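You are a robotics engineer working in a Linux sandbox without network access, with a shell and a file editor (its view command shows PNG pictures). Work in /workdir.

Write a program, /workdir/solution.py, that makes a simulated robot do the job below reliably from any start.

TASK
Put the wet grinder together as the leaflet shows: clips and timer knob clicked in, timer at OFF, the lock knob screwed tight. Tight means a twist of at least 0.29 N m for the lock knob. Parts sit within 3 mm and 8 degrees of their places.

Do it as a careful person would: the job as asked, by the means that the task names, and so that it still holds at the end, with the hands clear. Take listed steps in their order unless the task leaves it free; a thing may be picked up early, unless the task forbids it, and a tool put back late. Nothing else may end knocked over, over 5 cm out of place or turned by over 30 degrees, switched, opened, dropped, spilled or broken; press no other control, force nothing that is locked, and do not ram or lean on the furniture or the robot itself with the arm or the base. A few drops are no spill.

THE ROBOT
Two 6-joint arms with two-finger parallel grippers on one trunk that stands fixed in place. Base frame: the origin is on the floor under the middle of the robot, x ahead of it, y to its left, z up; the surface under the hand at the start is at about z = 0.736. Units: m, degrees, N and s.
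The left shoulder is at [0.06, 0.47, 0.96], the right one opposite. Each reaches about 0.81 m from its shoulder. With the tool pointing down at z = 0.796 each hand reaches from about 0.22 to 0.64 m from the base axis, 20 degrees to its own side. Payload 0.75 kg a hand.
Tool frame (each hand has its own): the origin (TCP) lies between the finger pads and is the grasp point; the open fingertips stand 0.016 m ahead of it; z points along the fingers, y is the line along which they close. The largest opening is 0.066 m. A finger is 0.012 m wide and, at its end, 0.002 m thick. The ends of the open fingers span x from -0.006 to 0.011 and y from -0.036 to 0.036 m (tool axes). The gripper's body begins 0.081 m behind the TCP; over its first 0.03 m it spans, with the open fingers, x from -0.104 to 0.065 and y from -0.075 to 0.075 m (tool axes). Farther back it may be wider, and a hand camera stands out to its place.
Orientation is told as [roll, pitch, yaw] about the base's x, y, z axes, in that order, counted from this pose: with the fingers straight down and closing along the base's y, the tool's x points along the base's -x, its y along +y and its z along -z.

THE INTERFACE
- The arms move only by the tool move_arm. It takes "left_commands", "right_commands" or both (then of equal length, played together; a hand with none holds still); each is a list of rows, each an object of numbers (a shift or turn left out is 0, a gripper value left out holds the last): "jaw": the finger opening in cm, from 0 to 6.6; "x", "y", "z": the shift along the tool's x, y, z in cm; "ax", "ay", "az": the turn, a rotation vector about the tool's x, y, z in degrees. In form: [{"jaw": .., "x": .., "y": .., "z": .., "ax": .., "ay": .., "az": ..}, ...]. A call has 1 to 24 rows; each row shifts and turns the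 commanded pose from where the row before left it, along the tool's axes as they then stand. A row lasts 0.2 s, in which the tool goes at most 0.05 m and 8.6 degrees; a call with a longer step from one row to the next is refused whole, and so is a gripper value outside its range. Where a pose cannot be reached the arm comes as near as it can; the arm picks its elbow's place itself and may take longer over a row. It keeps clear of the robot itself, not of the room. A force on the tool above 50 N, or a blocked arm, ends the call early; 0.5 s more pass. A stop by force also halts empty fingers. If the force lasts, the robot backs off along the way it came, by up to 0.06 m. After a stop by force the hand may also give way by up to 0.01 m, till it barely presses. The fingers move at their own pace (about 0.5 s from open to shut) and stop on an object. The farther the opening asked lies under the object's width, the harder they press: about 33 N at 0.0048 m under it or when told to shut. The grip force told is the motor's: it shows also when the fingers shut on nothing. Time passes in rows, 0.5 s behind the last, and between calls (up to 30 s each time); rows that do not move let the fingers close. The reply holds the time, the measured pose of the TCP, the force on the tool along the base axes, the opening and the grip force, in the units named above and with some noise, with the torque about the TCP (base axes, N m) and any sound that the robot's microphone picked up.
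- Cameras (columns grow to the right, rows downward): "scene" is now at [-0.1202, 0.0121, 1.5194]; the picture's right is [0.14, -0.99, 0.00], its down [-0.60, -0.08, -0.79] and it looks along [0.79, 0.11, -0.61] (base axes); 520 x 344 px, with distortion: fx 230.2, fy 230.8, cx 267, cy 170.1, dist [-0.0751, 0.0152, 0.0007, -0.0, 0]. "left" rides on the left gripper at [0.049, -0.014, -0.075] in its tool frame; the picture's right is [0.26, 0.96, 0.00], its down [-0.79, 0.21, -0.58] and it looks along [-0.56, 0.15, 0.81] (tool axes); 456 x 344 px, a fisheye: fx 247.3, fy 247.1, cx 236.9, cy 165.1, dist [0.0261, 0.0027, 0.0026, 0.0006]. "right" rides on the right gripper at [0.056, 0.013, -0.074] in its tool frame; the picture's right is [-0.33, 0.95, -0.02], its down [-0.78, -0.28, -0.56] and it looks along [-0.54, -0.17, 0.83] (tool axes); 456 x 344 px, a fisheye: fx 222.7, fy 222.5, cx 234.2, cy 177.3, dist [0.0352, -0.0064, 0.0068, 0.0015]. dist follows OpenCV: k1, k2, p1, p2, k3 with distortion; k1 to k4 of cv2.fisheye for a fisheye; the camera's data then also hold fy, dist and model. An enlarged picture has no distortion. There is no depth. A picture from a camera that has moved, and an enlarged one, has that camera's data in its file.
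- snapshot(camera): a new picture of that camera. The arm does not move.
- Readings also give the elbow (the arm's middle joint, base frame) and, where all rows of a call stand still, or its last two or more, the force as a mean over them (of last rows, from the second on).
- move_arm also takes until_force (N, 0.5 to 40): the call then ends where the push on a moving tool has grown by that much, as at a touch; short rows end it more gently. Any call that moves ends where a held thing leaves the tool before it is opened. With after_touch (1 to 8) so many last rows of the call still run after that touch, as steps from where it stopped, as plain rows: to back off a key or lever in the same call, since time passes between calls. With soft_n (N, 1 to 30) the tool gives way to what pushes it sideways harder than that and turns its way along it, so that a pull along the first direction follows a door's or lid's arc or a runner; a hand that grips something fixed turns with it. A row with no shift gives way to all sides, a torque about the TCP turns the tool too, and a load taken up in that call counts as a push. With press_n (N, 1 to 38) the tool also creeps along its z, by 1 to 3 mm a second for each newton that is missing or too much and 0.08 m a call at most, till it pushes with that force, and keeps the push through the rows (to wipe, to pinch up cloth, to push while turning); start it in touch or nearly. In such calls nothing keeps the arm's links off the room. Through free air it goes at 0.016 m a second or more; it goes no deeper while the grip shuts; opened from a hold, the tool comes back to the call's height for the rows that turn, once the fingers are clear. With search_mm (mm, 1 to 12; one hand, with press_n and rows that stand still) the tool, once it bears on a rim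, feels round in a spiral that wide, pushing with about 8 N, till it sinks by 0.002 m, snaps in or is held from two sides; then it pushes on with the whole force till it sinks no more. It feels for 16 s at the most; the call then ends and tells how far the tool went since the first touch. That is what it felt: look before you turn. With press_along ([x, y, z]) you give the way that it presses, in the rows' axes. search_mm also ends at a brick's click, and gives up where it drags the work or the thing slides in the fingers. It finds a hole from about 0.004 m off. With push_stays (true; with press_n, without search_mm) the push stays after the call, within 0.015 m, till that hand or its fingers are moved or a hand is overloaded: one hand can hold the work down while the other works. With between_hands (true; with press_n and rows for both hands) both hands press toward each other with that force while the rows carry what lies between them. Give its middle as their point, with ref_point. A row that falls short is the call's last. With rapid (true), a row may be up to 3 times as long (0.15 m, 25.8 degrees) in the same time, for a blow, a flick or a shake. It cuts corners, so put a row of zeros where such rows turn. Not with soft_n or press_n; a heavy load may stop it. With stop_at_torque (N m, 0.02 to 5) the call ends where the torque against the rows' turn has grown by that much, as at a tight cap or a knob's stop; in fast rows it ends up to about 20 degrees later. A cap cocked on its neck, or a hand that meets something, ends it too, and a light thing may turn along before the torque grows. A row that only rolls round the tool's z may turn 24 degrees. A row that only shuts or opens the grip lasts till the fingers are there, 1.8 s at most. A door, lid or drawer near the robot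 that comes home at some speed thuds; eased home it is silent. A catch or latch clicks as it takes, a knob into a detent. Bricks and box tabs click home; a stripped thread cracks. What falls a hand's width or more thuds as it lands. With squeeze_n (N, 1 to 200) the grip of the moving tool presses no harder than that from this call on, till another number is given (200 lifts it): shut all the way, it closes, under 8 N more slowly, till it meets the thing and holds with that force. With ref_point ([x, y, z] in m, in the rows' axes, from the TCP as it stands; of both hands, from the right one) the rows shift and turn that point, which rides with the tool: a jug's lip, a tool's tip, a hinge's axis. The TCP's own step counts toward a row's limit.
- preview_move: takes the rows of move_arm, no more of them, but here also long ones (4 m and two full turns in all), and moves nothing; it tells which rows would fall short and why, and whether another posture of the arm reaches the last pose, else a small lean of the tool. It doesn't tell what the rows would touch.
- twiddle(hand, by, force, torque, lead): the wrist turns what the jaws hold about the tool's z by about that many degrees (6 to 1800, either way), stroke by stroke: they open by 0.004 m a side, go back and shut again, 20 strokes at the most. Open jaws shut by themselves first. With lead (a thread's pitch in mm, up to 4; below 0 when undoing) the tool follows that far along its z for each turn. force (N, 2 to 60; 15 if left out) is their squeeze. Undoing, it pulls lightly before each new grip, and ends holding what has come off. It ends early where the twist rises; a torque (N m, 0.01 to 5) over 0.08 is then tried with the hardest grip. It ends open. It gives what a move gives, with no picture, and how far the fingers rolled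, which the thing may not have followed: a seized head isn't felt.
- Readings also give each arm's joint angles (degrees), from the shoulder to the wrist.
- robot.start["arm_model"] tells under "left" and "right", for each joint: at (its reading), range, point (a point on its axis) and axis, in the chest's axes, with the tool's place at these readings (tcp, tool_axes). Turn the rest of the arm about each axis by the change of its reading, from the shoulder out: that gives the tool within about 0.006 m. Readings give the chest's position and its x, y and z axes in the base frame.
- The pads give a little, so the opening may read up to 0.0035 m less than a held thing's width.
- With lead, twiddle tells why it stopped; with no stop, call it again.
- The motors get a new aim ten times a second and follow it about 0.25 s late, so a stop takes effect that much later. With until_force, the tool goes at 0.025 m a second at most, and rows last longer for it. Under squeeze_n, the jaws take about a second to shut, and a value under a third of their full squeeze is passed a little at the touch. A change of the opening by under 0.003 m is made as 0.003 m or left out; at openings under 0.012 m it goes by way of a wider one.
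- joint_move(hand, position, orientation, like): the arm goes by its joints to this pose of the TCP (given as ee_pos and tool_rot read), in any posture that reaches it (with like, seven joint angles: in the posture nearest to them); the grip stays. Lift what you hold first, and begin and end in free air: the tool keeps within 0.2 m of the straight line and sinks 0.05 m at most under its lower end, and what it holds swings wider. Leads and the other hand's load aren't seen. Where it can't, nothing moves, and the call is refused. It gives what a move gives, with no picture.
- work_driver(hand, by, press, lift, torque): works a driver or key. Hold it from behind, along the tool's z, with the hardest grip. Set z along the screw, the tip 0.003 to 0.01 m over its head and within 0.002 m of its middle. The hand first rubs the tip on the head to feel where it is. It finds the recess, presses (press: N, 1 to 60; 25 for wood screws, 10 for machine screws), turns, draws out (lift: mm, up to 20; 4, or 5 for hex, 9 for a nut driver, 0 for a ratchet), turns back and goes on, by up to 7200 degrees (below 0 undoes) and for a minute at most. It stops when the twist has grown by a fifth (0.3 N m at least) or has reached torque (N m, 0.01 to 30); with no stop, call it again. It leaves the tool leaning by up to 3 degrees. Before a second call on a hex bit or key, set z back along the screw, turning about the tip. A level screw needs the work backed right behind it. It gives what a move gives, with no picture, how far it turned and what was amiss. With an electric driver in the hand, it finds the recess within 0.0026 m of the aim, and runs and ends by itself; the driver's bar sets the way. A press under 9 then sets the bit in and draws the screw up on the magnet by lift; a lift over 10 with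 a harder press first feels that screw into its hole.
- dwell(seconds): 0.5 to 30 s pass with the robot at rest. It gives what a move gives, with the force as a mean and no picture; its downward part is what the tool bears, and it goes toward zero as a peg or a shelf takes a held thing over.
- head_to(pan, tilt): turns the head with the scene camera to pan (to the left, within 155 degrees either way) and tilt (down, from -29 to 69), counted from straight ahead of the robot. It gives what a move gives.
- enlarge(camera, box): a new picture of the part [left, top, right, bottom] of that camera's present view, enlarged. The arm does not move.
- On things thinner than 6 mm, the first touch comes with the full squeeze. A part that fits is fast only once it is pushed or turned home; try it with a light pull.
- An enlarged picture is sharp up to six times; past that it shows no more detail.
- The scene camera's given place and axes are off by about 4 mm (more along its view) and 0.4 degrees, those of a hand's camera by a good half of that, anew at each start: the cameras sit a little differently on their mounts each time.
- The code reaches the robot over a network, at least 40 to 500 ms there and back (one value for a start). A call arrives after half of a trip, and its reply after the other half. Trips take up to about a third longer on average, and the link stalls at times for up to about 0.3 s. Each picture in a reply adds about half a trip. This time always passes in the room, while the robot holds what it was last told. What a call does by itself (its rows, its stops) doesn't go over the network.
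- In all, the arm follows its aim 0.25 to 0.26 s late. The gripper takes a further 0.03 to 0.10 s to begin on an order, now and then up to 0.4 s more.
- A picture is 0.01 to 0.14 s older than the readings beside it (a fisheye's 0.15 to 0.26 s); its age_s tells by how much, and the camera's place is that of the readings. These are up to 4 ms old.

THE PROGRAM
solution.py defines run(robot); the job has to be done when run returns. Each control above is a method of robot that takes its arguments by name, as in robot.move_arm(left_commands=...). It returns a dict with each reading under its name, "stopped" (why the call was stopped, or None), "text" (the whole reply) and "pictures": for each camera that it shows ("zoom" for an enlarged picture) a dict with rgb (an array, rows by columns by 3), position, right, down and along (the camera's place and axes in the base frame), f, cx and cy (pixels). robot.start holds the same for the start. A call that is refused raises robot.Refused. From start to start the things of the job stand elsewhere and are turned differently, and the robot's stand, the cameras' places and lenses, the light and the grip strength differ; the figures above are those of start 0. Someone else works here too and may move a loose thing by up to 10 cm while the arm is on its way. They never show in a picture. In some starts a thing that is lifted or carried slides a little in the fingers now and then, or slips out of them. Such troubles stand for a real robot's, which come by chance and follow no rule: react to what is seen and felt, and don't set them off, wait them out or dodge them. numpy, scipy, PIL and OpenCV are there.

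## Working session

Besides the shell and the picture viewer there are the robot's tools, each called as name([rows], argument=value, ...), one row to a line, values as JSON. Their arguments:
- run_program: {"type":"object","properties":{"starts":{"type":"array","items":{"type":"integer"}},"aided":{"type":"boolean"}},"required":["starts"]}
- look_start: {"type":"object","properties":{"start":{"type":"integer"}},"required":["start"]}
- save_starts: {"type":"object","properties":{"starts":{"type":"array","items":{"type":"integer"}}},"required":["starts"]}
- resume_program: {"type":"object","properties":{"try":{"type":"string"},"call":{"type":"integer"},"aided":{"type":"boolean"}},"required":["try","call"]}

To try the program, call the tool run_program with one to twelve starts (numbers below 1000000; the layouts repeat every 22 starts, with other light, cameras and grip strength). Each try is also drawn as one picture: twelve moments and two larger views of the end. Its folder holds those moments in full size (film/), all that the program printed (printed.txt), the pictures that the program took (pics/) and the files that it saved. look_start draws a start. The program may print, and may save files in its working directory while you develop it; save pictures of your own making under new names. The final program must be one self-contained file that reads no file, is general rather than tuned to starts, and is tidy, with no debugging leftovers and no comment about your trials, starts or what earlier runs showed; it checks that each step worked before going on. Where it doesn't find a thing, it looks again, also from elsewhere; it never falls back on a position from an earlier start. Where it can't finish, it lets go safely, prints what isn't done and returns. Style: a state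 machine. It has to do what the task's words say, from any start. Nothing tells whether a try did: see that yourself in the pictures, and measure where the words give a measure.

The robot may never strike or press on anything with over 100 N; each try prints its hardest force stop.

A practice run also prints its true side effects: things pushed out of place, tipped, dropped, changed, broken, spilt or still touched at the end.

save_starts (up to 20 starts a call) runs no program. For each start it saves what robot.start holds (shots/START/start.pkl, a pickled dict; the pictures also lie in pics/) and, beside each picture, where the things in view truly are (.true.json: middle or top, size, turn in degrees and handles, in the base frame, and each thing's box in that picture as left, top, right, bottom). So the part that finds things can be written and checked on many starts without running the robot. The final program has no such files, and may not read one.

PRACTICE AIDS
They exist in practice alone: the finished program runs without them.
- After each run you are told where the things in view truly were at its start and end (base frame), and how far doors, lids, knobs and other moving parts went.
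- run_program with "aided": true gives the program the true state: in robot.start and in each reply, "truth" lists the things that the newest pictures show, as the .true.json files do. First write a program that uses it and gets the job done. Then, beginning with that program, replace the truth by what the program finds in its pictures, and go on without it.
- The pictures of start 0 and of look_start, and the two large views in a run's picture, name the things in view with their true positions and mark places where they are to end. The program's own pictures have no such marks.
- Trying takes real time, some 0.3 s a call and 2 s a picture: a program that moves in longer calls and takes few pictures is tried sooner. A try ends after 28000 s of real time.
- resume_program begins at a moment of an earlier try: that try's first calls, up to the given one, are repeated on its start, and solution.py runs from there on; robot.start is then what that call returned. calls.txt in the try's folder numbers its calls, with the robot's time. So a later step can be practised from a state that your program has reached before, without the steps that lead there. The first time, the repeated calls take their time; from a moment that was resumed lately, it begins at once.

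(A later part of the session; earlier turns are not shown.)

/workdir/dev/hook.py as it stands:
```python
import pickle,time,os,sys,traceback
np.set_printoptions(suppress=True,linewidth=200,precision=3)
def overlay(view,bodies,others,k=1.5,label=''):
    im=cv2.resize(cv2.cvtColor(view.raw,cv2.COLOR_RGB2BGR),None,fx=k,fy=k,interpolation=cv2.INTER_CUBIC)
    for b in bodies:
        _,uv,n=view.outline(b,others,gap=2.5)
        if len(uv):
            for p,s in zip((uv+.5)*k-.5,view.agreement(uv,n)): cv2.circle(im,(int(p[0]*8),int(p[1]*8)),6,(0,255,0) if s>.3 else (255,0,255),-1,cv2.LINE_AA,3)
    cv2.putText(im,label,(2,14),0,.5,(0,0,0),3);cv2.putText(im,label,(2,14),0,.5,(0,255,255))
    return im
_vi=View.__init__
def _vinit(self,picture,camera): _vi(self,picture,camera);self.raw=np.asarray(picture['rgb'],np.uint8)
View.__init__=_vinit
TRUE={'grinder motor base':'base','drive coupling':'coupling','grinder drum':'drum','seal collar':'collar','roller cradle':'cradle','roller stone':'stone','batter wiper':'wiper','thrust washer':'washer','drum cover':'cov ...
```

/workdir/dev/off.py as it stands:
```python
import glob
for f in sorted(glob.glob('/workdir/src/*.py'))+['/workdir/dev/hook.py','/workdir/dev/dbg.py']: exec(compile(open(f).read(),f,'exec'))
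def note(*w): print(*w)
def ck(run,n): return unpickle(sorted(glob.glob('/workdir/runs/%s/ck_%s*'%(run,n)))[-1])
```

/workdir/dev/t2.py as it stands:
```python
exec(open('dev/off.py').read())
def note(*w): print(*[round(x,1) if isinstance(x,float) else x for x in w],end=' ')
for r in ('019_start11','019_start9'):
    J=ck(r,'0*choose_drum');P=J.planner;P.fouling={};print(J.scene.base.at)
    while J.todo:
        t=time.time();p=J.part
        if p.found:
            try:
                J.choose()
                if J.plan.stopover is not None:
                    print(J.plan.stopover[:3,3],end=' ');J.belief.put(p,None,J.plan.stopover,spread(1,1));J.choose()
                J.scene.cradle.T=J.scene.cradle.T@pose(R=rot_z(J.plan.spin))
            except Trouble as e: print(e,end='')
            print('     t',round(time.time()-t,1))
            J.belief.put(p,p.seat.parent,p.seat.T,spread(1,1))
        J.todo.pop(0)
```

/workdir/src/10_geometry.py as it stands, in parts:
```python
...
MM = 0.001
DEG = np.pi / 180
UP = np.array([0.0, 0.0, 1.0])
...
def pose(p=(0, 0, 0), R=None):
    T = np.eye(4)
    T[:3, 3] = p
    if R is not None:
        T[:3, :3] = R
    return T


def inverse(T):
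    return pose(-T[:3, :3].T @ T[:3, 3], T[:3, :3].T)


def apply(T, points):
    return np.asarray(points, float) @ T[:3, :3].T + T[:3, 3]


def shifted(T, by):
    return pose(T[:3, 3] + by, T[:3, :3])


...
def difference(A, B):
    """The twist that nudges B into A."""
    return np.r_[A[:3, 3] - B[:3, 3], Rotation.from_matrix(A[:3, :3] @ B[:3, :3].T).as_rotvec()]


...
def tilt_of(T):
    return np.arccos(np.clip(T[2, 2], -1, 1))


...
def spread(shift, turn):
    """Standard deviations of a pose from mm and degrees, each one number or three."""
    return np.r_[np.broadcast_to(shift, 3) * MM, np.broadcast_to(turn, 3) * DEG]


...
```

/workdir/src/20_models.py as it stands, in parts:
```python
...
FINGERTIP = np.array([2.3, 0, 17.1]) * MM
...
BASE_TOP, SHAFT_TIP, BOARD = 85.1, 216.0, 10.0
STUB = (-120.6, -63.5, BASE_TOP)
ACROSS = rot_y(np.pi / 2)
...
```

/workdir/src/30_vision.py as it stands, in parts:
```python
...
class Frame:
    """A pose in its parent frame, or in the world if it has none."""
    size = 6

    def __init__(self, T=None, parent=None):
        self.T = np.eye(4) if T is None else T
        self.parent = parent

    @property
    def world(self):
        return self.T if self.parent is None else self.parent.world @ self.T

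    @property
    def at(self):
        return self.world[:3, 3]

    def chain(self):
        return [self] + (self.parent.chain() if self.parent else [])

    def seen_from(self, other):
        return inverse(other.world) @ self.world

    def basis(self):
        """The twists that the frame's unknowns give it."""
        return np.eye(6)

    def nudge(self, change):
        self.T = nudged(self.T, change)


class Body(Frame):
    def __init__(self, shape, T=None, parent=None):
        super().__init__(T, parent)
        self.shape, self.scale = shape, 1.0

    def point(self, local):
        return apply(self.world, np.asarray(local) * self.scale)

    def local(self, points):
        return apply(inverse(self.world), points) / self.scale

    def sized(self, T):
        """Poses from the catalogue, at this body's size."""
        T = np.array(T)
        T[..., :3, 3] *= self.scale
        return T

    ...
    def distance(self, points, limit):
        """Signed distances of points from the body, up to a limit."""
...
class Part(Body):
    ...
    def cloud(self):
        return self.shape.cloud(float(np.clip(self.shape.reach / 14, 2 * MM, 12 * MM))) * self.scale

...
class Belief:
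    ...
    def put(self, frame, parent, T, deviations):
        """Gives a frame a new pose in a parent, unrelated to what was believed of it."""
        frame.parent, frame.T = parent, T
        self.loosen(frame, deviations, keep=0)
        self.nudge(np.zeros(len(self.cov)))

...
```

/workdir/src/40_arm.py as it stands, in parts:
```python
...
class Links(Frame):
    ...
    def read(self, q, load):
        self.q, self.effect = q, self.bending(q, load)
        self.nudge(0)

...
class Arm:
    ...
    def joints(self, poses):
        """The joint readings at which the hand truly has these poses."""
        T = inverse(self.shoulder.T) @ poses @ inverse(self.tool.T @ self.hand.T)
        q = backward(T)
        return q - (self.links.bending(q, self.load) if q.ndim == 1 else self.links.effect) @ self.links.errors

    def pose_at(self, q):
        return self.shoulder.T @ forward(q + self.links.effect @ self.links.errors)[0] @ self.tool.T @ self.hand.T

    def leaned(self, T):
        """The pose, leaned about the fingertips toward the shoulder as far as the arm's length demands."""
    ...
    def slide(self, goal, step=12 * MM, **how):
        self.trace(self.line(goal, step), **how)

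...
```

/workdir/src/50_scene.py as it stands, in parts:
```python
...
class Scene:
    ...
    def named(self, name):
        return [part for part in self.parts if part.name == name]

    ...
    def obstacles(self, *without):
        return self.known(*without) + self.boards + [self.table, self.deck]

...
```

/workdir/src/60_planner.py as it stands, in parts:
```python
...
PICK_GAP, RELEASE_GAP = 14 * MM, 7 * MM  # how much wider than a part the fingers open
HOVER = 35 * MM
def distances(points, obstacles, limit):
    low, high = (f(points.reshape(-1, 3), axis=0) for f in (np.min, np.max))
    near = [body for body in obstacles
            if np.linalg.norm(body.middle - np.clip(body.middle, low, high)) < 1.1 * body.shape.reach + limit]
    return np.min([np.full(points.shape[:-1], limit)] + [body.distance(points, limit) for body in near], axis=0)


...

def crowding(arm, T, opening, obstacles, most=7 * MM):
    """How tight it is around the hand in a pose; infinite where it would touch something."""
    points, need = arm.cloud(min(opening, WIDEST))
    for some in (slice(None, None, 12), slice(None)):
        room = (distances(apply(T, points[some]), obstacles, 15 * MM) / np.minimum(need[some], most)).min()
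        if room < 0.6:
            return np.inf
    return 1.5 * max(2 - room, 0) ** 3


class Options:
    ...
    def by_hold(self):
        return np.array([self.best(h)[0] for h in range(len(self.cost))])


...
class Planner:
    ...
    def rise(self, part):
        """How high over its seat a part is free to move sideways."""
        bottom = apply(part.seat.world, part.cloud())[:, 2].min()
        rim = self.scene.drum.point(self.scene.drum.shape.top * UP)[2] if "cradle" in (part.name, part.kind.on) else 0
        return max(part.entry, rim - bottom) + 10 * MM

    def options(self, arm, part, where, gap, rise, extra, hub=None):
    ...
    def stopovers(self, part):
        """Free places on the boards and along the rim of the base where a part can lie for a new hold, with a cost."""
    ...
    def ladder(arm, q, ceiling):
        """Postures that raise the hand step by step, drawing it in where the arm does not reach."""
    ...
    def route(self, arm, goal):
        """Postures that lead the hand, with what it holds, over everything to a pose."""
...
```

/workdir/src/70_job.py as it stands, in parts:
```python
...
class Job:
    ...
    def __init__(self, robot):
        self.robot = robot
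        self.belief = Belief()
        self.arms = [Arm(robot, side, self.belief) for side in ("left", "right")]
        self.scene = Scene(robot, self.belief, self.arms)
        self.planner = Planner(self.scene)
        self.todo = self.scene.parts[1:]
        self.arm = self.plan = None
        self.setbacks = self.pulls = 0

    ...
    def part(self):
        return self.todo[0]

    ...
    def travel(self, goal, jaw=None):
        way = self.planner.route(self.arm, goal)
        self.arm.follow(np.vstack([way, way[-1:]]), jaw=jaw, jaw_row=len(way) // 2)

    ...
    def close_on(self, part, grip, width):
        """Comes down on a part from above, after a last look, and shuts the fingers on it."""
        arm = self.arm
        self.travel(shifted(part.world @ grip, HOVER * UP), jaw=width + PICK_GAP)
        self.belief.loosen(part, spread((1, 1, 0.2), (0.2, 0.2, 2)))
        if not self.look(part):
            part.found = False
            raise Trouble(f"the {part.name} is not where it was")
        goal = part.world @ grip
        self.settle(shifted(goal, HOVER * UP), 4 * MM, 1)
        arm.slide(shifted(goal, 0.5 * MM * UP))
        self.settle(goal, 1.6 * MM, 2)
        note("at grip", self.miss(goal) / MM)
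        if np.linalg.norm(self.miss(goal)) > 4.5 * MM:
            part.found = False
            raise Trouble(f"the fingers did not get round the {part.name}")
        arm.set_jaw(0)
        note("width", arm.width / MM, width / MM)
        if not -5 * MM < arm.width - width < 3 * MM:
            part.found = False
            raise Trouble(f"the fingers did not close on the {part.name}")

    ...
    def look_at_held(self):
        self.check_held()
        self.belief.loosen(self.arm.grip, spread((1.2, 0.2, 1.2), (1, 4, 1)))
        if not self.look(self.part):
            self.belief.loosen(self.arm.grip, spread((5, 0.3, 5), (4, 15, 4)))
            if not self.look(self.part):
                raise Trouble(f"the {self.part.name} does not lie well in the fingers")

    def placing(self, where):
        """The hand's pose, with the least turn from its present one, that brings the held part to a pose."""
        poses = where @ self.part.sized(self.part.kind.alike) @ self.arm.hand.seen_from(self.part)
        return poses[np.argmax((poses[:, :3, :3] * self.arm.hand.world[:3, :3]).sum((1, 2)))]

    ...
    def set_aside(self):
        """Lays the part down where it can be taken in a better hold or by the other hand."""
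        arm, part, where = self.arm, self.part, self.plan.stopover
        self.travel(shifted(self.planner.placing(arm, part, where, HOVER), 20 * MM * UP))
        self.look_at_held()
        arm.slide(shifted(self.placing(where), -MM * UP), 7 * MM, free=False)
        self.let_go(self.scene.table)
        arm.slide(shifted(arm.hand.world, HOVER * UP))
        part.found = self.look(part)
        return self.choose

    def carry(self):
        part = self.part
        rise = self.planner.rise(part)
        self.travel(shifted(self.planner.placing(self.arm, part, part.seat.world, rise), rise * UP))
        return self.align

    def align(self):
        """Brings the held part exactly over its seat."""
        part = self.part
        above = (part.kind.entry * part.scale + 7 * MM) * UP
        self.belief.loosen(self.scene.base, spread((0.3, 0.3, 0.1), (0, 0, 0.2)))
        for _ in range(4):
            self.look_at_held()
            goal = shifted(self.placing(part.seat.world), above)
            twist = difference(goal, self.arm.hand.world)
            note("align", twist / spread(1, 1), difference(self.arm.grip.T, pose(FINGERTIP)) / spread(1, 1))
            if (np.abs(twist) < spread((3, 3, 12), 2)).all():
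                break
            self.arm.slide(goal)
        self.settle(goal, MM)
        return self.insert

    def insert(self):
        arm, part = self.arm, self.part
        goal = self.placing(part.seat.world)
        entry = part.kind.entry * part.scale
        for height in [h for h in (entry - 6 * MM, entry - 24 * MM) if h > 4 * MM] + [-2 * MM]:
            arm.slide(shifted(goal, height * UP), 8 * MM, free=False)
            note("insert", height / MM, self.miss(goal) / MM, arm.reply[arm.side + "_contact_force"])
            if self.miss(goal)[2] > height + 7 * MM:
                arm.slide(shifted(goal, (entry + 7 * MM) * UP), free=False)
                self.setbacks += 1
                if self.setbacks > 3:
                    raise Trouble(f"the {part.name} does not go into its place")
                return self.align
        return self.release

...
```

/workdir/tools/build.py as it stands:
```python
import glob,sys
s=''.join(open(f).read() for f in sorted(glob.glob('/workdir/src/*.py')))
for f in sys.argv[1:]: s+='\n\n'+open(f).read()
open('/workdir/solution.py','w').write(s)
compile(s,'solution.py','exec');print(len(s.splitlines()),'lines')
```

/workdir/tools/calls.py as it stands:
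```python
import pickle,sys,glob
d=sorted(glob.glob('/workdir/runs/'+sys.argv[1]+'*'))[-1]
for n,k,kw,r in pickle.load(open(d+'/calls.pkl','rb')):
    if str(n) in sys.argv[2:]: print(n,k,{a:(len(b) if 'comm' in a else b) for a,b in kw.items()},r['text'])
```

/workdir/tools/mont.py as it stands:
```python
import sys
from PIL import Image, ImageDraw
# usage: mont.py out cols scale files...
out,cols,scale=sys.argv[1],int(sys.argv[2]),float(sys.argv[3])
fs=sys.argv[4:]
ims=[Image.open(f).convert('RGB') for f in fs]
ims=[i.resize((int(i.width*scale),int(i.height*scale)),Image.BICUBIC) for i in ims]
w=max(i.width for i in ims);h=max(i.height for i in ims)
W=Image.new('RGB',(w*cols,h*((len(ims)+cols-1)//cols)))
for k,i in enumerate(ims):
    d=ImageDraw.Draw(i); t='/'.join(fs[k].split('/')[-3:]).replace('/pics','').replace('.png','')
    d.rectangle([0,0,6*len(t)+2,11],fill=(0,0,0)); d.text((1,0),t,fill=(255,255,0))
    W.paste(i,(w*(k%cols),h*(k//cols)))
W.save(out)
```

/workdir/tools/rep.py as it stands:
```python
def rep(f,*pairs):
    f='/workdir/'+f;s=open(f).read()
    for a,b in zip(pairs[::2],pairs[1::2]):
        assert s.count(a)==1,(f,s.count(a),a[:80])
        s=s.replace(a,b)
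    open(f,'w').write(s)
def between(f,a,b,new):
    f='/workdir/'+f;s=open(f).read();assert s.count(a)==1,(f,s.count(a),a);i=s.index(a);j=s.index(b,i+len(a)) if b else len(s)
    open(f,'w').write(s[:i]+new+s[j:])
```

```bash
cd /workdir && cat > /tmp/a.py <<'EOF'
exec(open('dev/off.py').read())
J=ck('019_start11','0*choose_drum');P=J.planner;P.fouling={}
for p in J.todo[:7]:
    p.seat=Frame(p.sized(p.kind.seats)[J.scene.named(p.name).index(p)],J.scene.named(p.kind.on)[0])
    if p.kind.on=='cradle' and J.scene.named(p.name).index(p)==0:
        own=np.array([h.cost for h in p.kind.holds]);arm=J.arms[1]
        print(p.name,'take',P.options(arm,p,p.world,PICK_GAP,HOVER,0*own).by_hold().round(1))
        o=P.options(arm,p,p.seat.world,RELEASE_GAP,p.entry+.007,0*own,J.scene.base.at);print('reach',o.cost.min(1).round(1));print('seat',o.by_hold().round(1))
        for k,h in enumerate(p.kind.holds):
            if 0<=k-len(p.kind.holds)//2<13:
                pts,need=arm.cloud(h.width+RELEASE_GAP);d=distances(apply(p.seat.world@h.T,pts),J.scene.obstacles(p),.015);i=(d/np.minimum(need,.007)).argmin();print(round(180-tilt_of(h.T)/DEG),(pts[i]/MM).round(),round(d[i]/MM,1),end=' | ')
        print(len(P.stopovers(p)))
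    J.belief.put(p,p.seat.parent,p.seat.T,spread(1,1))
EOF
python /tmp/a.py
```

```text
stone take [0.1 0.1 0.1 0.1 0.  0.  0.  0.  0.  0.  0.  0.1 0.1 0.1 0.1 0.2 0.2]
reach [1.2 1.2 1.7 1.8 2.1 2.2 2.3 2.5 2.4 2.3 2.1 2.  1.8 1.8 1.4 1.1 0.9]
seat [inf inf inf inf inf inf inf inf inf inf inf inf inf inf inf inf inf]
0 [-23. -56. -39.] 0.6 | 3 [ 42.  -0. -71.] -1.7 | 6 [ 42.  -0. -71.] -0.6 | 9 [ 33.  -0. -71.] -1.5 | 12 [ 33.  -0. -71.] -1.4 | 15 [ 24.  -0. -65.] -1.0 | 18 [ 24.  -0. -65.] -3.0 | 21 [ 24.  -0. -65.] -2.8 | 24 [ 24.  -0. -65.] 0.5 | 144
clip take [inf inf inf inf inf inf inf inf 2.5 1.  0.3 0.3 1.  2.5 inf inf inf inf inf inf inf inf inf inf inf inf inf inf inf inf inf inf inf inf inf inf inf inf inf inf inf inf inf inf inf inf inf inf inf
 inf inf inf inf 2.5 1.1 0.4 0.5 1.2 2.8 inf inf inf inf inf inf inf inf]
reach [inf inf inf inf inf inf inf inf inf inf 0.9 0.8 0.8 0.7 0.6 0.6 0.5 0.5 0.4 0.4 0.4 0.9 1.6 1.9 1.9 1.9 1.9 1.9 1.9 1.9 2.2 2.2 2.4 2.2 1.9 1.8 1.8 1.8 1.7 1.7 1.7 1.8 1.8 1.4 1.3 1.3 0.4 0.3 0.4
 0.5 0.6 0.7 0.8 0.9 1.  1.1 1.2 inf inf inf inf inf inf inf inf inf inf]
seat [inf inf inf inf inf inf inf inf inf inf inf inf inf inf inf inf inf inf inf inf inf inf inf inf inf inf inf inf inf inf inf inf inf inf inf inf inf inf inf inf inf inf inf inf inf inf inf inf inf
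 inf inf inf inf inf inf inf inf inf inf inf inf inf inf inf inf inf inf]
0 [-13. -24. -11.] -0.6 | 4 [-13. -30. -11.] -0.3 | 8 [-13. -30. -11.] 1.0 | 12 [-13. -30. -11.] 2.8 | 16 [ 51.   9. -65.] 6.8 | 20 [ 51.   9. -65.] 5.1 | 24 [ 51.   9. -65.] 3.9 | 28 [ 42.  -0. -71.] -0.5 | 32 [ 33.  -0. -71.] -0.2 | 36 [ 33.  -0. -71.] -1.1 | 40 [ 33.  -0. -71.] 1.2 | 44 [ 24.  -0. -65.] -2.4 | 48 [ 24.  -0. -65.] -4.8 | 558
```

```bash
cd /workdir && cat > /tmp/e.py <<'EOF'
from rep import *
rep('src/70_job.py','''        rise = self.planner.rise(part)
        self.travel(shifted(self.planner.placing(self.arm, part, part.seat.world, rise), rise * UP))
''','''        goal = self.planner.placing(self.arm, part, part.seat.world, part.entry + 7 * MM)
        self.travel(self.arm.leaned(shifted(goal, self.planner.rise(part) * UP)))
        self.upright = goal
''','''        above = (part.kind.entry * part.scale + 7 * MM) * UP''','''        above = (part.entry + 7 * MM) * UP''',
'''        entry = part.kind.entry * part.scale
''','''        entry = part.entry
''','''with the least turn from its present one,''','''with the least turn from the planned one,''',
'''(poses[:, :3, :3] * self.arm.hand.world[:3, :3])''','''(poses[:, :3, :3] * self.upright[:3, :3])''',
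'''        self.travel(shifted(self.planner.placing(arm, part, where, HOVER), 20 * MM * UP))
''','''        self.upright = self.planner.placing(arm, part, where, HOVER)
        self.travel(shifted(self.upright, 20 * MM * UP))
''','self.arm = self.plan = None','self.arm = self.plan = self.upright = None')
EOF
PYTHONPATH=tools python /tmp/e.py; echo "STOP=lambda s,p:p=='clip' and s=='insert'" > /tmp/x.py; python tools/build.py dev/hook.py dev/dbg.py /tmp/x.py
```

```text
1939 lines
```

run_program(starts=[9], aided=true)

```text
start 9: the program ran to its end; ended at 92 s after 69 calls; force stops 0; side effects: wg coupling is still touched; picture: runs/020_start9/film.png
truly, at the start (base frame, m): grinder motor base middle [0.464, -0.025, 0.851], turned -105.0 degrees; drive coupling middle [0.319, -0.24, 0.756], turned 156.0 degrees; grinder drum middle [0.374, 0.299, 0.795], turned -61.0 degrees; seal collar middle [0.306, -0.312, 0.755], turned 138.0 degrees; roller cradle middle [0.594, -0.287, 0.783], turned 132.0 degrees; roller stone middle [0.469, -0.258, 0.778], turned 94.0 degrees; batter wiper middle [0.614, -0.399, 0.772], turned 120.0 degrees; roller stone middle [0.475, -0.333, 0.779], turned 80.0 degrees; batter wiper middle [0.425, -0.375, 0.772], turned 2.0 degrees; thrust washer middle [0.301, -0.396, 0.755], turned -64.0 degrees; drum cover middle [0.64, 0.259, 0.763], turned -22.0 degrees; axle clip middle [0.368, -0.277, 0.762], turned 25.0 degrees; axle clip middle [0.404, -0.306, 0.762], turned 40.0 degrees; lock knob middle [0.331, -0.439, 0.765], turned 145.0 degrees; timer knob middle [0.365, -0.399, 0.763], turned -122.0 degrees; parts board middle [0.474, -0.347, 0.747], turned -86.0 degrees
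truly, at the end (base frame, m): grinder motor base middle [0.469, -0.016, 0.851], turned -104.0 degrees; drive coupling middle [0.483, -0.03, 0.972], turned -135.0 degrees; grinder drum middle [0.374, 0.299, 0.795], turned -61.0 degrees; seal collar middle [0.306, -0.312, 0.755], turned 138.0 degrees; roller cradle middle [0.594, -0.287, 0.783], turned 132.0 degrees; roller stone middle [0.469, -0.258, 0.778], turned 94.0 degrees; batter wiper middle [0.614, -0.399, 0.772], turned 120.0 degrees; roller stone middle [0.475, -0.333, 0.779], turned 80.0 degrees; batter wiper middle [0.425, -0.375, 0.772], turned 2.0 degrees; pressure sleeve middle [0.509, 0.346, 0.76], turned -59.0 degrees; thrust washer middle [0.301, -0.396, 0.755], turned -64.0 degrees; drum cover middle [0.64, 0.259, 0.763], turned -22.0 degrees; axle clip middle [0.368, -0.277, 0.762], turned 25.0 degrees; axle clip middle [0.404, -0.306, 0.762], turned 40.0 degrees; lock knob middle [0.331, -0.439, 0.765], turned 145.0 degrees; timer knob middle [0.365, -0.399, 0.763], turned -122.0 degrees
the fingers did not get round the base
the coupling does not go into its place
left: ['coupling']
```

```bash
cd /workdir && sed -n '9,40p' runs/020_start9/log.txt | cut -c1-170; python tools/calls.py 020_start9 33 34 35| grep "right_ee\|right_tool\|right_contact\|right_joint a"; python tools/mont.py /tmp/m.png 2 0.8 runs/020_start9/v032.jpg runs/020_start9/v04*.jpg runs/020_start9/v05[0-2].jpg
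```

```text
28 39s   look 13 base:0.86/100 coup:0.82/31 crad:0.24/285 ston:0.38/113  base[1.5, -2.3, -3.3] coup[0.2, -1.8, -1.3]
30 42s   look 10 base:0.82/302 coup:0.81/16 drum:0.38/16 crad:0.55/422  base[1.6, -2.4, -3.3] coup[0.5, -1.7, -1.3]
30 42s == pull_base coupling cpu 15
30 42s shift [-0.07, -0.02, 0.0]
32 49s   look 3 base:0.90/368  base[2.1, -1.7, -3.7]
35 53s at grip [4.2, 2.8, 21.6]
35 53s TROUBLE the fingers did not get round the base
35 53s == recover coupling cpu 18
38 59s == choose coupling cpu 18
38 59s plan coupling right 0.518 160.0 False 0.0
38 59s == pick coupling cpu 18
40 62s   look 12 coup:0.87/187 crad:0.22/240  coup[1.5, -1.4, -0.8]
44 67s at grip [1.1, 1.0, 0.4]
45 68s width 52.1 52.4
46 70s == carry coupling cpu 19
47 74s == align coupling cpu 19
48 74s   look 4 coup:0.78/174 crad:0.70/240  coup[4.7, -0.3, -1.8]
48 74s align [-5.8, 24.8, 13.1, 3.4, -0.3, 1.0] [5.4, -0.2, -2.0, 0.1, -0.3, -0.1]
50 75s   look 4 coup:0.77/173 crad:0.73/193  coup[2.3, -1.5, -3.2]
50 75s align [-9.4, 18.0, 9.5, 3.4, -1.3, 0.9] [5.9, -0.3, -2.6, 0.0, 0.3, -0.1]
52 77s   look 4 coup:0.78/173 crad:0.75/148  coup[4.1, -0.9, -1.3]
52 77s align [-11.8, 17.7, 7.3, 2.2, -0.1, 1.4] [6.0, -0.3, -2.8, 0.1, 0.3, -0.1]
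54 78s   look 4 coup:0.78/173 crad:0.74/144  coup[4.0, -0.8, -1.9]
54 78s align [-12.7, 17.7, 6.8, 2.1, 0.1, 1.5] [6.1, -0.3, -2.8, 0.1, 0.4, -0.2]
58 82s == insert coupling cpu 20
59 84s insert 128.1 [-1.7, 3.5, 136.6] [19.5, 21.9, 8.5]
60 85s == align coupling cpu 20
61 85s   look 4 coup:0.77/173 crad:0.79/35  coup[4.6, -0.4, -1.7]
61 85s align [0.0, -2.1, 2.7, -0.4, 0.3, -0.1] [6.1, -0.3, -2.8, 0.1, 0.4, -0.2]
64 88s == insert coupling cpu 20
65 89s insert 128.2 [-0.6, 0.4, 137.1] [20.4, 20.8, 7.9]
66 90s == align coupling cpu 20
right_ee_pos: [0.4897, -0.0295, 0.8704]
right_tool_rot: [-0.7, -27.5, 106.5]
right_contact_force: [8.3, 2.6, 19.9]
right_joint angles: [37.8, 53.6, 0.0, 44.6, 26.5, 72.3, -74.6]
right_ee_pos: [0.4903, -0.0292, 0.8703]
right_tool_rot: [-1.1, -27.8, 106.3]
right_contact_force: [7.3, 1.5, 20.7]
right_joint angles: [37.8, 53.2, 0.0, 45.3, 26.7, 71.5, -74.7]
right_ee_pos: [0.4896, -0.03, 0.8703]
right_tool_rot: [-0.5, -27.5, 105.8]
right_contact_force: [-18.6, -17.4, 16.7]
right_joint angles: [37.8, 53.4, 0.0, 44.9, 26.5, 72.1, -74.1]
```

View /tmp/m.png

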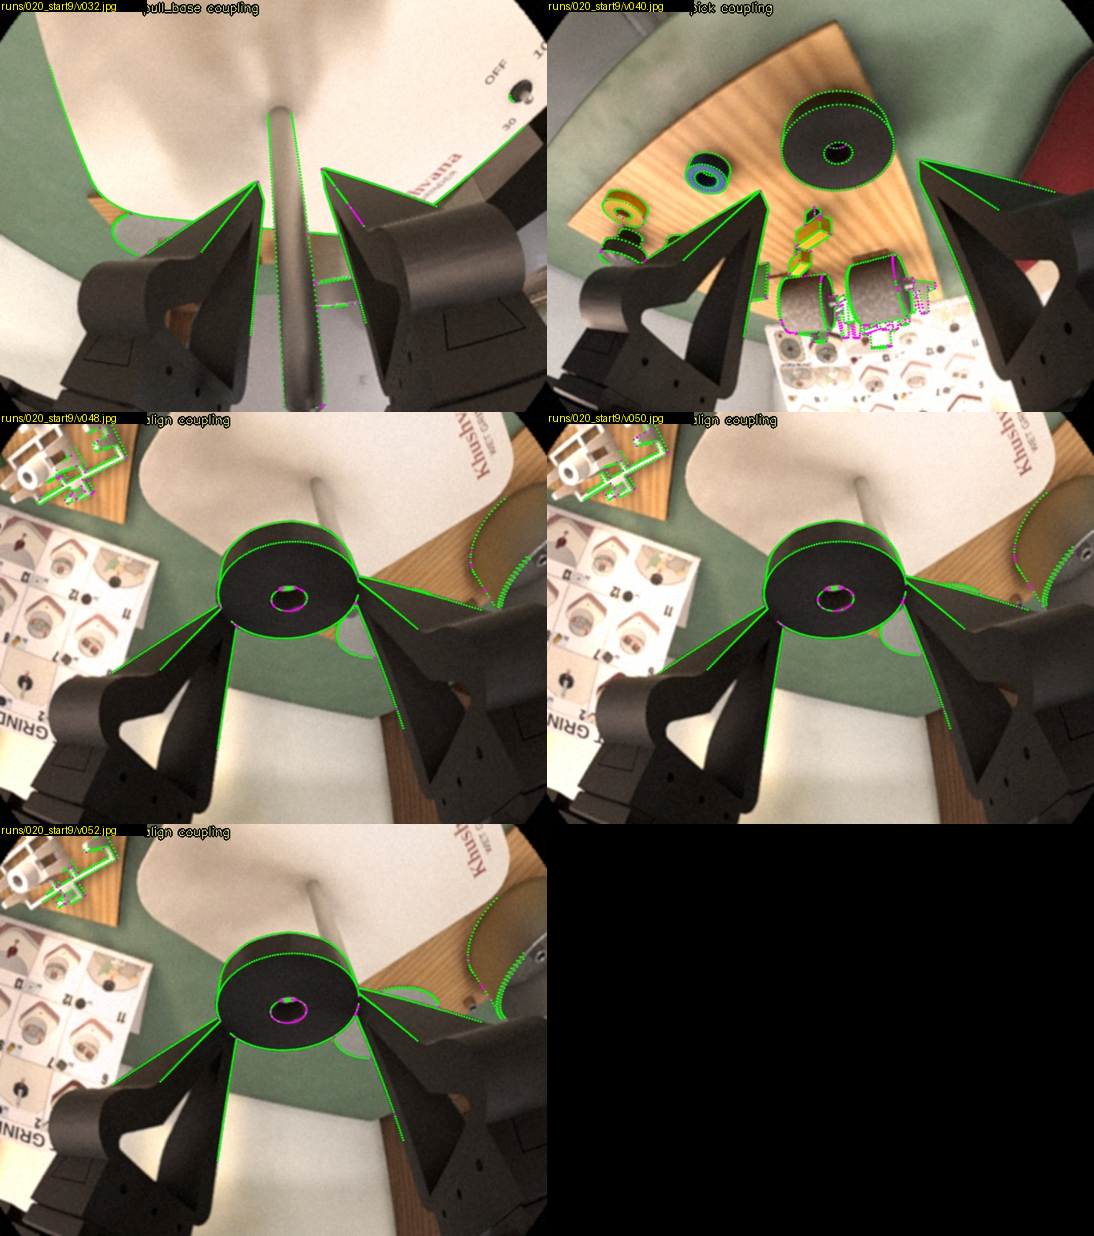

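```bash
cd /workdir && cat > /tmp/a.py <<'EOF'
exec(open('dev/off.py').read())
J=ck('020_start9','046');arm=J.arm;P=J.planner;part=J.part
goal=P.placing(arm,part,part.seat.world,part.entry+.007);g=arm.leaned(shifted(goal,P.rise(part)*UP))
print(J.scene.base.point([0,0,.216]),arm.bias/DEG)
way=P.route(arm,g)
for q in way: print((arm.pose_at(q)@part.seen_from(arm.hand))[:3,3],(q/DEG).round(1))
EOF
python /tmp/a.py; python tools/calls.py 020_start9 47 49| grep "right_ee\|right_tool\|right_contact\|right_joint a\|time"
```

```text
[ 0.487 -0.032  0.959] [[-0.096  0.223 -0.15   0.129 -0.183 -0.178]
 [-0.174  0.272 -0.149  0.126 -0.188 -0.449]
 [-0.189  0.508 -0.377  0.324 -0.309 -0.172]]
[ 0.331 -0.232  0.787] [ 50.9  15.9 126.6 -34.5  33.2  89.6]
[ 0.351 -0.213  0.798] [ 50.5  17.8 120.5 -31.9  36.4  83.1]
[ 0.375 -0.189  0.812] [ 50.   20.2 112.5 -28.6  40.5  74.6]
[ 0.398 -0.166  0.828] [ 49.4  22.7 104.1 -25.   44.8  65.7]
[ 0.42  -0.142  0.846] [ 48.9  25.4  95.2 -21.3  49.4  56.3]
[ 0.439 -0.118  0.866] [ 48.2  28.3  85.8 -17.3  54.2  46.3]
[ 0.456 -0.095  0.888] [ 47.6  31.2  76.1 -13.2  59.2  36. ]
[ 0.469 -0.076  0.909] [47.  34.  67.  -9.4 63.9 26.4]
[ 0.477 -0.059  0.929] [46.5 36.5 58.8 -5.9 68.1 17.6]
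[ 0.483 -0.046  0.948] [46.  38.7 51.3 -2.8 72.   9.6]
[ 0.487 -0.037  0.962] [45.6 40.5 45.6 -0.4 75.   3.6]
[ 0.488 -0.032  0.969] [45.4 41.3 42.8  0.8 76.4  0.7]
47 move_arm {'right_commands': 13} time_s: 73.6
right_ee_pos: [0.4945, -0.0553, 0.9726]
right_tool_rot: [-0.9, -16.5, 44.0]
right_contact_force: [-25.9, -36.1, -10.8]
right_joint angles: [44.0, 41.9, 0.0, 44.3, -0.9, 77.3, 0.1]
49 move_arm {'right_commands': 4} time_s: 75.2
right_ee_pos: [0.4992, -0.0474, 0.976]
right_tool_rot: [-0.2, -16.7, 43.8]
right_contact_force: [-22.0, -37.3, -7.5]
right_joint angles: [44.0, 45.1, 0.0, 37.7, -0.3, 80.6, 0.2]
```

```bash
cd /workdir && cat > /tmp/a.py <<'EOF'
exec(open('dev/off.py').read())
J=ck('020_start9','046');arm=J.arm;P=J.planner;part=J.part
goal=P.placing(arm,part,part.seat.world,part.entry+.007);g=arm.leaned(shifted(goal,P.rise(part)*UP))
for q in (arm.q,arm.joints(g)): print(len(P.ladder(arm,q,1.1)))
d0=distances
def distances(p,o,l):
    d=d0(p,o,l);print(round(d.min()*1000),end=' ');return d
way=P.route(arm,g)
print([ (p.name,p.found) for p in J.scene.parts[:3]])
EOF
python /tmp/a.py | cut -c1-600
```

```text
21
9
18 20 20 20 20 20 20 20 20 20 20 20 20 20 20 20 20 20 20 20 20 20 20 20 20 20 20 20 20 20 20 20 [('base', False), ('coupling', True), ('drum', True)]
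```

```bash
cd /workdir && cat > /tmp/e.py <<'EOF'
from rep import *
rep('src/60_planner.py','''    for some in (slice(None, None, 12), slice(None)):
        room = (distances(apply(T, points[some]), obstacles, 15 * MM) / np.minimum(need[some], most)).min()
''','''    shafts = [apply(inverse(T), body.point(SHAFT)) for body in obstacles if body.name == "base"]
    room = min([2] + [(arm.palm.shape.distance(shaft).min() - 3 * MM) / most for shaft in shafts])
    for some in (slice(None, None, 12), slice(None)):
        room = min(room, (distances(apply(T, points[some]), obstacles, 15 * MM) / np.minimum(need[some], most)).min())
''','1.5 * max(2 - room, 0) ** 3','1.5 * (2 - room) ** 3','most=7 * MM','most=5 * MM')
rep('src/20_models.py','''STUB = (''','''SHAFT = np.outer(np.arange(SHAFT_TIP - 3, BASE_TOP, -8), UP) * MM
STUB = (''')
rep('src/30_vision.py','''class Body(Frame):
''','''class Body(Frame):
    name = ""

''','''    @property
    def entry(self):''','''    def lose(self):
        """Forgets where it is, unless it is the base or mounted on it."""
        self.found = any(getattr(frame, "name", "") == "base" for frame in self.chain())

    @property
    def entry(self):''')
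s=open('/workdir/src/70_job.py').read().replace('            part.found = False\n','            part.lose()\n');open('/workdir/src/70_job.py','w').write(s)
EOF
PYTHONPATH=tools python /tmp/e.py; python tools/build.py dev/hook.py dev/dbg.py /tmp/x.py; python dev/t2.py
```

```text
1948 lines
[ 0.511 -0.018  0.742]
plan drum left 3.1 145.0 False 0.0      t 0.2
plan collar right 0.9 155.0 False 0.0      t 0.8
plan cradle right 0.6 155.0 False 0.0      t 1.5
no hold brings the stone to its place     t 2.3
no hold brings the stone to its place     t 1.2
no hold brings the clip to its place     t 0.6
no hold brings the clip to its place     t 0.3
plan wiper right 1.8 165.0 False 0.0      t 0.4
plan wiper right 2.2 140.0 False 0.0      t 0.2
plan washer right 0.9 155.0 False 0.0      t 0.7
plan lock knob right 2.5 150.0 False 0.0      t 0.1
plan cover left 3.0 145.0 False 0.0      t 0.5
plan timer knob right 0.5 165.0 False 0.0      t 0.4
[ 0.43  -0.065  0.738]
plan drum left 4.9 145.0 False 0.0      t 0.8
plan collar right 0.3 175.0 False 0.0      t 1.2
plan cradle right 0.1 175.0 False 0.0      t 2.4
plan stone right 0.4 174.0 False 0.0      t 2.6
plan stone right 1.1 174.0 False 0.0      t 1.3
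plan clip right 0.1 168.0 False 0.0      t 0.5
plan clip right 1.0 164.0 False 0.0      t 0.3
plan wiper right 0.0 180.0 False 0.0      t 0.5
plan wiper right 0.4 175.0 False 0.0      t 0.3
plan washer right 0.3 180.0 False 0.0      t 0.7
plan lock knob right 3.7 150.0 False 0.0      t 0.1
plan cover left 2.9 130.0 False 0.0      t 1.3
plan timer knob right 0.2 170.0 False 0.0      t 0.4
```

run_program(starts=[9], aided=true)

```text
start 9: the program ran to its end; ended at 103 s after 65 calls; force stops 1, the hardest at 50 N; side effects: wg drum is still touched; picture: runs/021_start9/film.png
truly, at the start (base frame, m): grinder motor base middle [0.464, -0.025, 0.851], turned -105.0 degrees; drive coupling middle [0.319, -0.24, 0.756], turned 156.0 degrees; grinder drum middle [0.374, 0.299, 0.795], turned -61.0 degrees; seal collar middle [0.306, -0.312, 0.755], turned 138.0 degrees; roller cradle middle [0.594, -0.287, 0.783], turned 132.0 degrees; roller stone middle [0.469, -0.258, 0.778], turned 94.0 degrees; batter wiper middle [0.614, -0.399, 0.772], turned 120.0 degrees; roller stone middle [0.475, -0.333, 0.779], turned 80.0 degrees; batter wiper middle [0.425, -0.375, 0.772], turned 2.0 degrees; thrust washer middle [0.301, -0.396, 0.755], turned -64.0 degrees; drum cover middle [0.64, 0.259, 0.763], turned -22.0 degrees; axle clip middle [0.368, -0.277, 0.762], turned 25.0 degrees; axle clip middle [0.404, -0.306, 0.762], turned 40.0 degrees; lock knob middle [0.331, -0.439, 0.765], turned 145.0 degrees; timer knob middle [0.365, -0.399, 0.763], turned -122.0 degrees; parts board middle [0.474, -0.347, 0.747], turned -86.0 degrees
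truly, at the end (base frame, m): grinder motor base middle [0.464, -0.025, 0.851], turned -105.0 degrees; drive coupling middle [0.485, -0.031, 0.83], turned 82.0 degrees; grinder drum middle [0.372, 0.301, 0.844], turned -62.0 degrees; seal collar middle [0.306, -0.312, 0.755], turned 138.0 degrees; roller cradle middle [0.594, -0.287, 0.783], turned 132.0 degrees; roller stone middle [0.469, -0.258, 0.778], turned 94.0 degrees; batter wiper middle [0.614, -0.399, 0.772], turned 120.0 degrees; roller stone middle [0.475, -0.333, 0.779], turned 80.0 degrees; batter wiper middle [0.425, -0.375, 0.772], turned 2.0 degrees; thrust washer middle [0.301, -0.396, 0.755], turned -64.0 degrees; drum cover middle [0.64, 0.259, 0.763], turned -22.0 degrees; axle clip middle [0.368, -0.277, 0.762], turned 25.0 degrees; axle clip middle [0.404, -0.306, 0.762], turned 40.0 degrees; lock knob middle [0.331, -0.439, 0.765], turned 145.0 degrees; timer knob middle [0.365, -0.399, 0.763], turned -122.0 degrees; parts board middle [0.507, 0.263, 0.745], turned -91.0 degrees
the fingers did not get round the base
the left arm was stopped: stopped in row 6 (left hand): the force on the tool passed its limit at 50 N (the readings are from after the stop); the commanded pose is now the measured one
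left: ['drum']
```

```bash
cd /workdir && sed -n '11,60p' runs/021_start9/log.txt | cut -c1-150 | grep -v "=="; python tools/calls.py 021_start9 33 | grep "right_ee\|right_tool\|right_contact\|right_joint a";  python tools/calls.py 021_start9 62 63 64 65| grep "left_ee\|left_tool\|left_contact\|left_joint a\|move"; python tools/mont.py /tmp/m.png 2 0.8 runs/021_start9/v032.jpg runs/021_start9/v05[6-9].jpg runs/021_start9/v06*.jpg
```

```text
30 42s shift [-0.07, -0.02, 0.0]
32 49s   look 3 base:0.90/364  base[1.9, -2.1, -2.7]
35 53s at grip [5.7, 2.8, 22.0]
35 53s TROUBLE the fingers did not get round the base
38 60s plan coupling right 1.1 150.0 False 0.0
40 65s   look 5 base:0.62/63 coup:0.94/183  base[2.7, -2.4, -2.3] coup[1.2, -1.3, -0.3]
43 68s at grip [1.2, -0.5, -1.2]
44 70s width 49.6 52.4
47 76s   look 4 base:0.88/260 coup:0.73/168  base[2.6, -2.3, -2.3] coup[4.9, -1.7, -0.6]
47 76s align [-0.1, 0.7, 2.5, -0.2, -0.4, 0.0] [-1.3, -0.2, 0.3, -0.3, -0.4, 0.1]
51 80s insert 127.8 [-0.2, 0.6, 123.1] [1.3, 1.4, 5.1]
52 81s insert 109.8 [1.6, 1.0, 112.5] [8.0, 8.7, 4.9]
53 85s insert -2.0 [1.2, 1.0, -1.3] [3.5, 2.6, 7.1]
56 87s   look 4 base:0.83/332 coup:0.82/115 drum:0.32/11 cove:0.34/68  base[2.6, -2.1, -2.3] coup[3.7, -1.2, -0.7]
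56 87s seated coupling True [0.7, 0.8, -1.8, 0.1, 0.1, 0.3]
56 87s plan drum left 4.8 145.0 False 0.0
60 96s   look 1 drum:0.85/262  drum[4.5, -2.8, -0.0]
62 98s at grip [0.511, -0.465, -0.003]
63 99s width 22.6 24.3
65 102s TROUBLE the left arm was stopped: stopped in row 6 (left hand): the force on the tool passed its limit at 50 N (the readings are from after th
right_ee_pos: [0.4905, -0.0287, 0.8708]
right_tool_rot: [-0.8, -27.1, 106.5]
right_contact_force: [6.8, 0.2, 21.4]
right_joint angles: [37.9, 53.8, 0.0, 43.9, 26.0, 72.6, -74.1]
62 move_arm {'left_commands': 2} time_s: 98.3
left_ee_pos: [0.3841, 0.2994, 0.8016]
left_tool_rot: [0.5, 36.7, -28.0]
left_contact_force: [-0.5, 0.5, -7.8]
left_joint angles: [28.0, 42.3, 0.0, 84.6, -0.5, 89.9, -0.1]
63 move_arm {'left_commands': 1} time_s: 99.3
left_ee_pos: [0.3845, 0.2989, 0.8022]
left_tool_rot: [1.0, 36.5, -27.3]
left_contact_force: [2.5, -0.2, -0.8]
left_joint angles: [28.1, 42.2, 0.0, 84.6, -0.5, 89.8, 0.6]
64 move_arm {'left_commands': 4} time_s: 100.7
left_ee_pos: [0.3846, 0.2986, 0.8261]
left_tool_rot: [1.2, 37.2, -27.0]
left_contact_force: [2.7, -1.6, -23.3]
left_joint angles: [28.1, 40.0, 0.0, 83.7, -0.5, 93.5, 0.8]
65 move_arm {'left_commands': 24} time_s: 102.5
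left_ee_pos: [0.3826, 0.3007, 0.852]
left_tool_rot: [1.7, 41.5, -26.7]
left_contact_force: [4.5, -2.1, -7.7]
left_joint angles: [28.1, 39.8, 0.0, 80.5, -0.8, 101.3, 0.8]
```

```bash
cd /workdir && cat > /tmp/a.py <<'EOF'
exec(open('dev/off.py').read())
for r in ('020_start9','021_start9'):
    J=ck(r,'035');arm=J.arm
    print(apply(inverse(arm.hand.world),J.scene.base.point([0,0,.216]))/MM,arm.width,arm.hand.world[2,:3])
J=ck('021_start9','064');arm=J.arm;P=J.planner;part=J.part
goal=P.placing(arm,part,part.seat.world,part.entry+.007);g=arm.leaned(shifted(goal,P.rise(part)*UP))
way=P.route(arm,g)
for q in list(way[:9])+list(way[9::6]): print((arm.pose_at(q)@part.seen_from(arm.hand))[:3,2:].T.ravel(),(q/DEG).round(1))
EOF
python /tmp/a.py; cat > /tmp/x.py <<'EOF'
RESUME='/workdir/runs/021_start9/ck_064_carry_drum.pkl'
def AFTER(J):
    arm=J.arm
    for dz,st in ((.03,.008),(-.03,.008),(.03,.004),(-.03,.004),(.05,.016),(-.03,.016)):
        z=arm.hand.at[2];arm.slide(shifted(arm.hand.world,dz*UP),st,free=False);print(dz,arm.hand.at[2]-z,arm.reply['left_contact_force'],arm.reply['left_moment'])
    J.look_at_held();print(difference(arm.grip.T, pose(FINGERTIP)) / spread(1, 1))
EOF
python tools/build.py dev/hook.py dev/dbg.py /tmp/x.py
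```

```text
[-38.142   1.531 -80.656] 0.026 [-0.438 -0.033 -0.899]
[-38.289   2.035 -79.992] 0.026 [-0.443 -0.034 -0.896]
[ 0.004 -0.003  1.     0.378  0.296  0.784] [-28.1  38.9  83.5   0.5  94.8  -0.8]
[ 0.004 -0.003  1.     0.378  0.296  0.804] [-28.1  36.9  82.9   0.5  97.4  -0.9]
[ 0.004 -0.003  1.     0.378  0.296  0.829] [-28.1  34.6  81.8   0.5 100.8  -0.9]
[ 0.004 -0.003  1.     0.378  0.296  0.853] [-28.1  32.6  80.2   0.5 104.4  -1. ]
[ 0.004 -0.003  1.     0.378  0.296  0.878] [-28.1  30.8  78.2   0.5 108.2  -1. ]
[ 0.004 -0.003  1.     0.378  0.296  0.903] [-28.1  29.4  75.8   0.4 112.1  -1.1]
[ 0.004 -0.003  1.     0.378  0.296  0.928] [-28.2  28.2  72.9   0.4 116.2  -1.1]
[ 0.004 -0.003  1.     0.378  0.296  0.953] [-28.2  27.4  69.4   0.4 120.5  -1.2]
[-0.     0.011  1.     0.38   0.293  0.968] [-28.4  27.2  66.4   0.5 123.    0.1]
[-0.011  0.052  0.999  0.385  0.286  0.966] [-29.1  27.7  65.4   1.  121.8   4. ]
[-0.013  0.266  0.964  0.416  0.237  0.955] [-33.1  30.7  59.3   3.7 114.6  27.1]
[0.064 0.395 0.917 0.44  0.188 0.951] [-37.1  33.7  53.3   6.4 107.5  49.9]
[0.168 0.418 0.893 0.459 0.139 0.953] [-41.1  36.7  47.4   9.1 100.5  72.4]
[0.237 0.346 0.908 0.473 0.09  0.959] [-45.   39.6  41.4  11.7  93.6  94.8]
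[0.219 0.216 0.951 0.482 0.041 0.97 ] [-48.9  42.5  35.6  14.3  86.7 117.1]
[ 0.089  0.079  0.993  0.487 -0.008  0.988] [-52.8  45.4  29.7  17.   79.7 139.5]
1953 lines
```

resume_program(try="021_start9", call=64, aided=true)

```text
start 9: the program ran to its end; ended at 110 s after 5 calls; force stops 0; side effects: wg drum is still touched; picture: runs/022_start9/film.png
truly, at the start (base frame, m): grinder motor base middle [0.464, -0.025, 0.851], turned -105.0 degrees; drive coupling middle [0.319, -0.24, 0.756], turned 156.0 degrees; grinder drum middle [0.374, 0.299, 0.795], turned -61.0 degrees; seal collar middle [0.306, -0.312, 0.755], turned 138.0 degrees; roller cradle middle [0.594, -0.287, 0.783], turned 132.0 degrees; roller stone middle [0.469, -0.258, 0.778], turned 94.0 degrees; batter wiper middle [0.614, -0.399, 0.772], turned 120.0 degrees; roller stone middle [0.475, -0.333, 0.779], turned 80.0 degrees; batter wiper middle [0.425, -0.375, 0.772], turned 2.0 degrees; thrust washer middle [0.301, -0.396, 0.755], turned -64.0 degrees; drum cover middle [0.64, 0.259, 0.763], turned -22.0 degrees; axle clip middle [0.368, -0.277, 0.762], turned 25.0 degrees; axle clip middle [0.404, -0.306, 0.762], turned 40.0 degrees; lock knob middle [0.331, -0.439, 0.765], turned 145.0 degrees; timer knob middle [0.365, -0.399, 0.763], turned -122.0 degrees; parts board middle [0.474, -0.347, 0.747], turned -86.0 degrees
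truly, at the end (base frame, m): grinder motor base middle [0.464, -0.025, 0.851], turned -105.0 degrees; drive coupling middle [0.485, -0.031, 0.83], turned 82.0 degrees; grinder drum middle [0.364, 0.304, 0.809], turned -63.0 degrees; seal collar middle [0.306, -0.312, 0.755], turned 138.0 degrees; roller cradle middle [0.594, -0.287, 0.783], turned 132.0 degrees; roller stone middle [0.469, -0.258, 0.778], turned 94.0 degrees; batter wiper middle [0.614, -0.399, 0.772], turned 120.0 degrees; roller stone middle [0.475, -0.333, 0.779], turned 80.0 degrees; batter wiper middle [0.425, -0.375, 0.772], turned 2.0 degrees; thrust washer middle [0.301, -0.396, 0.755], turned -64.0 degrees; drum cover middle [0.64, 0.259, 0.763], turned -22.0 degrees; axle clip middle [0.368, -0.277, 0.762], turned 25.0 degrees; axle clip middle [0.404, -0.306, 0.762], turned 40.0 degrees; lock knob middle [0.331, -0.439, 0.765], turned 145.0 degrees; timer knob middle [0.365, -0.399, 0.763], turned -122.0 degrees; parts board middle [0.507, 0.263, 0.745], turned -91.0 degrees
0.03 0.019234164616413363 [0.8, -0.3, -23.3] [-0.28, -0.44, 0.01]
-0.03 -0.03463325317084853 [1.2, -0.4, -7.0] [0.14, 0.29, -0.05]
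0.03 0.019335276571821658 [0.8, -0.5, -24.1] [-0.28, -0.46, 0.0]
-0.03 -0.027583185133246202 [-1.3, 2.8, 6.3] [-0.05, 0.54, 0.12]
m.hand.world,dz*UP),st,free=False);print(dz,arm.hand.at[2]-z,arm.reply['left_contact_force'],arm.reply['left_moment'])
                     ~~~~~~~~~^^^^^^^^^^^^^^^^^^^^^^^^^^^^^^^^^^^^^^^^^^^^^
  File "solution.py", line 1039, in slide
    self.trace(self.line(goal, step), **how)
    ~~~~~~~~~~^^^^^^^^^^^^^^^^^^^^^^^^^^^^^^
  File "solution.py", line 1044, in trace
    self.follow(postures, **how)
    ~~~~~~~~~~~^^^^^^^^^^^^^^^^^
  File "solution.py", line 1027, in follow
    self.send(rows, **how)
    ~~~~~~~~~^^^^^^^^^^^^^
  File "solution.py", line 1008, in send
    self.check_stop()
    ~~~~~~~~~~~~~~~^^
  File "solution.py", line 990, in check_stop
    raise Trouble(f"the {self.side} arm was stopped: {self.reply['stopped'] or 'out of reach'}")
<run_path>.Trouble: the left arm was stopped: stopped in row 5 (left hand): the arm was blocked; the commanded pose is now the measured one

left: ['drum']
```

```bash
cd /workdir && python tools/calls.py 022_start9 65 66 67 68 69 | grep "left_ee\|left_tool\|left_contact\|left_joint a\|move\|left_gripper" | paste - - - - - - | sed 's/left_//g'; ls runs/022_start9/film; python tools/mont.py /tmp/m.png 2 1 $(ls runs/022_start9/film/* | tail -4)
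```

```text
65 move_arm {'commands': 5} time_s: 102.2	ee_pos: [0.3847, 0.2985, 0.8454]	tool_rot: [1.2, 38.0, -27.0]	contact_force: [0.8, -0.3, -23.3]	gripper_width: 0.0223	joint angles: [28.1, 38.6, 0.0, 82.5, -0.5, 97.0, 0.8]
66 move_arm {'commands': 5} time_s: 103.8	ee_pos: [0.3834, 0.2993, 0.8108]	tool_rot: [1.4, 38.2, -26.9]	contact_force: [1.2, -0.4, -7.0]	gripper_width: 0.0223	joint angles: [28.1, 42.2, 0.0, 83.5, -0.6, 92.6, 0.9]
67 move_arm {'commands': 9} time_s: 106.2	ee_pos: [0.3826, 0.2998, 0.8302]	tool_rot: [1.4, 39.0, -26.8]	contact_force: [0.8, -0.5, -24.1]	gripper_width: 0.0223	joint angles: [28.1, 40.4, 0.0, 82.9, -0.6, 95.7, 0.9]
68 move_arm {'commands': 9} time_s: 108.5	ee_pos: [0.3824, 0.3003, 0.8026]	tool_rot: [1.3, 38.8, -27.1]	contact_force: [-1.3, 2.8, 6.3]	gripper_width: 0.0223	joint angles: [28.1, 43.3, 0.0, 83.4, -0.6, 92.2, 0.7]
69 move_arm {'commands': 5} time_s: 110.4	ee_pos: [0.3747, 0.304, 0.8165]	tool_rot: [1.5, 42.8, -26.9]	contact_force: [-1.1, 0.8, -6.9]	gripper_width: 0.0223	joint angles: [28.2, 43.1, 0.0, 82.7, -0.6, 97.1, 0.8]
00_0s.png
01_12s.png
02_20s.png
03_33s.png
04_49s.png
05_59s.png
06_70s.png
07_76s.png
08_87s.png
09_98s.png
10_104s.png
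11_110s.png
```

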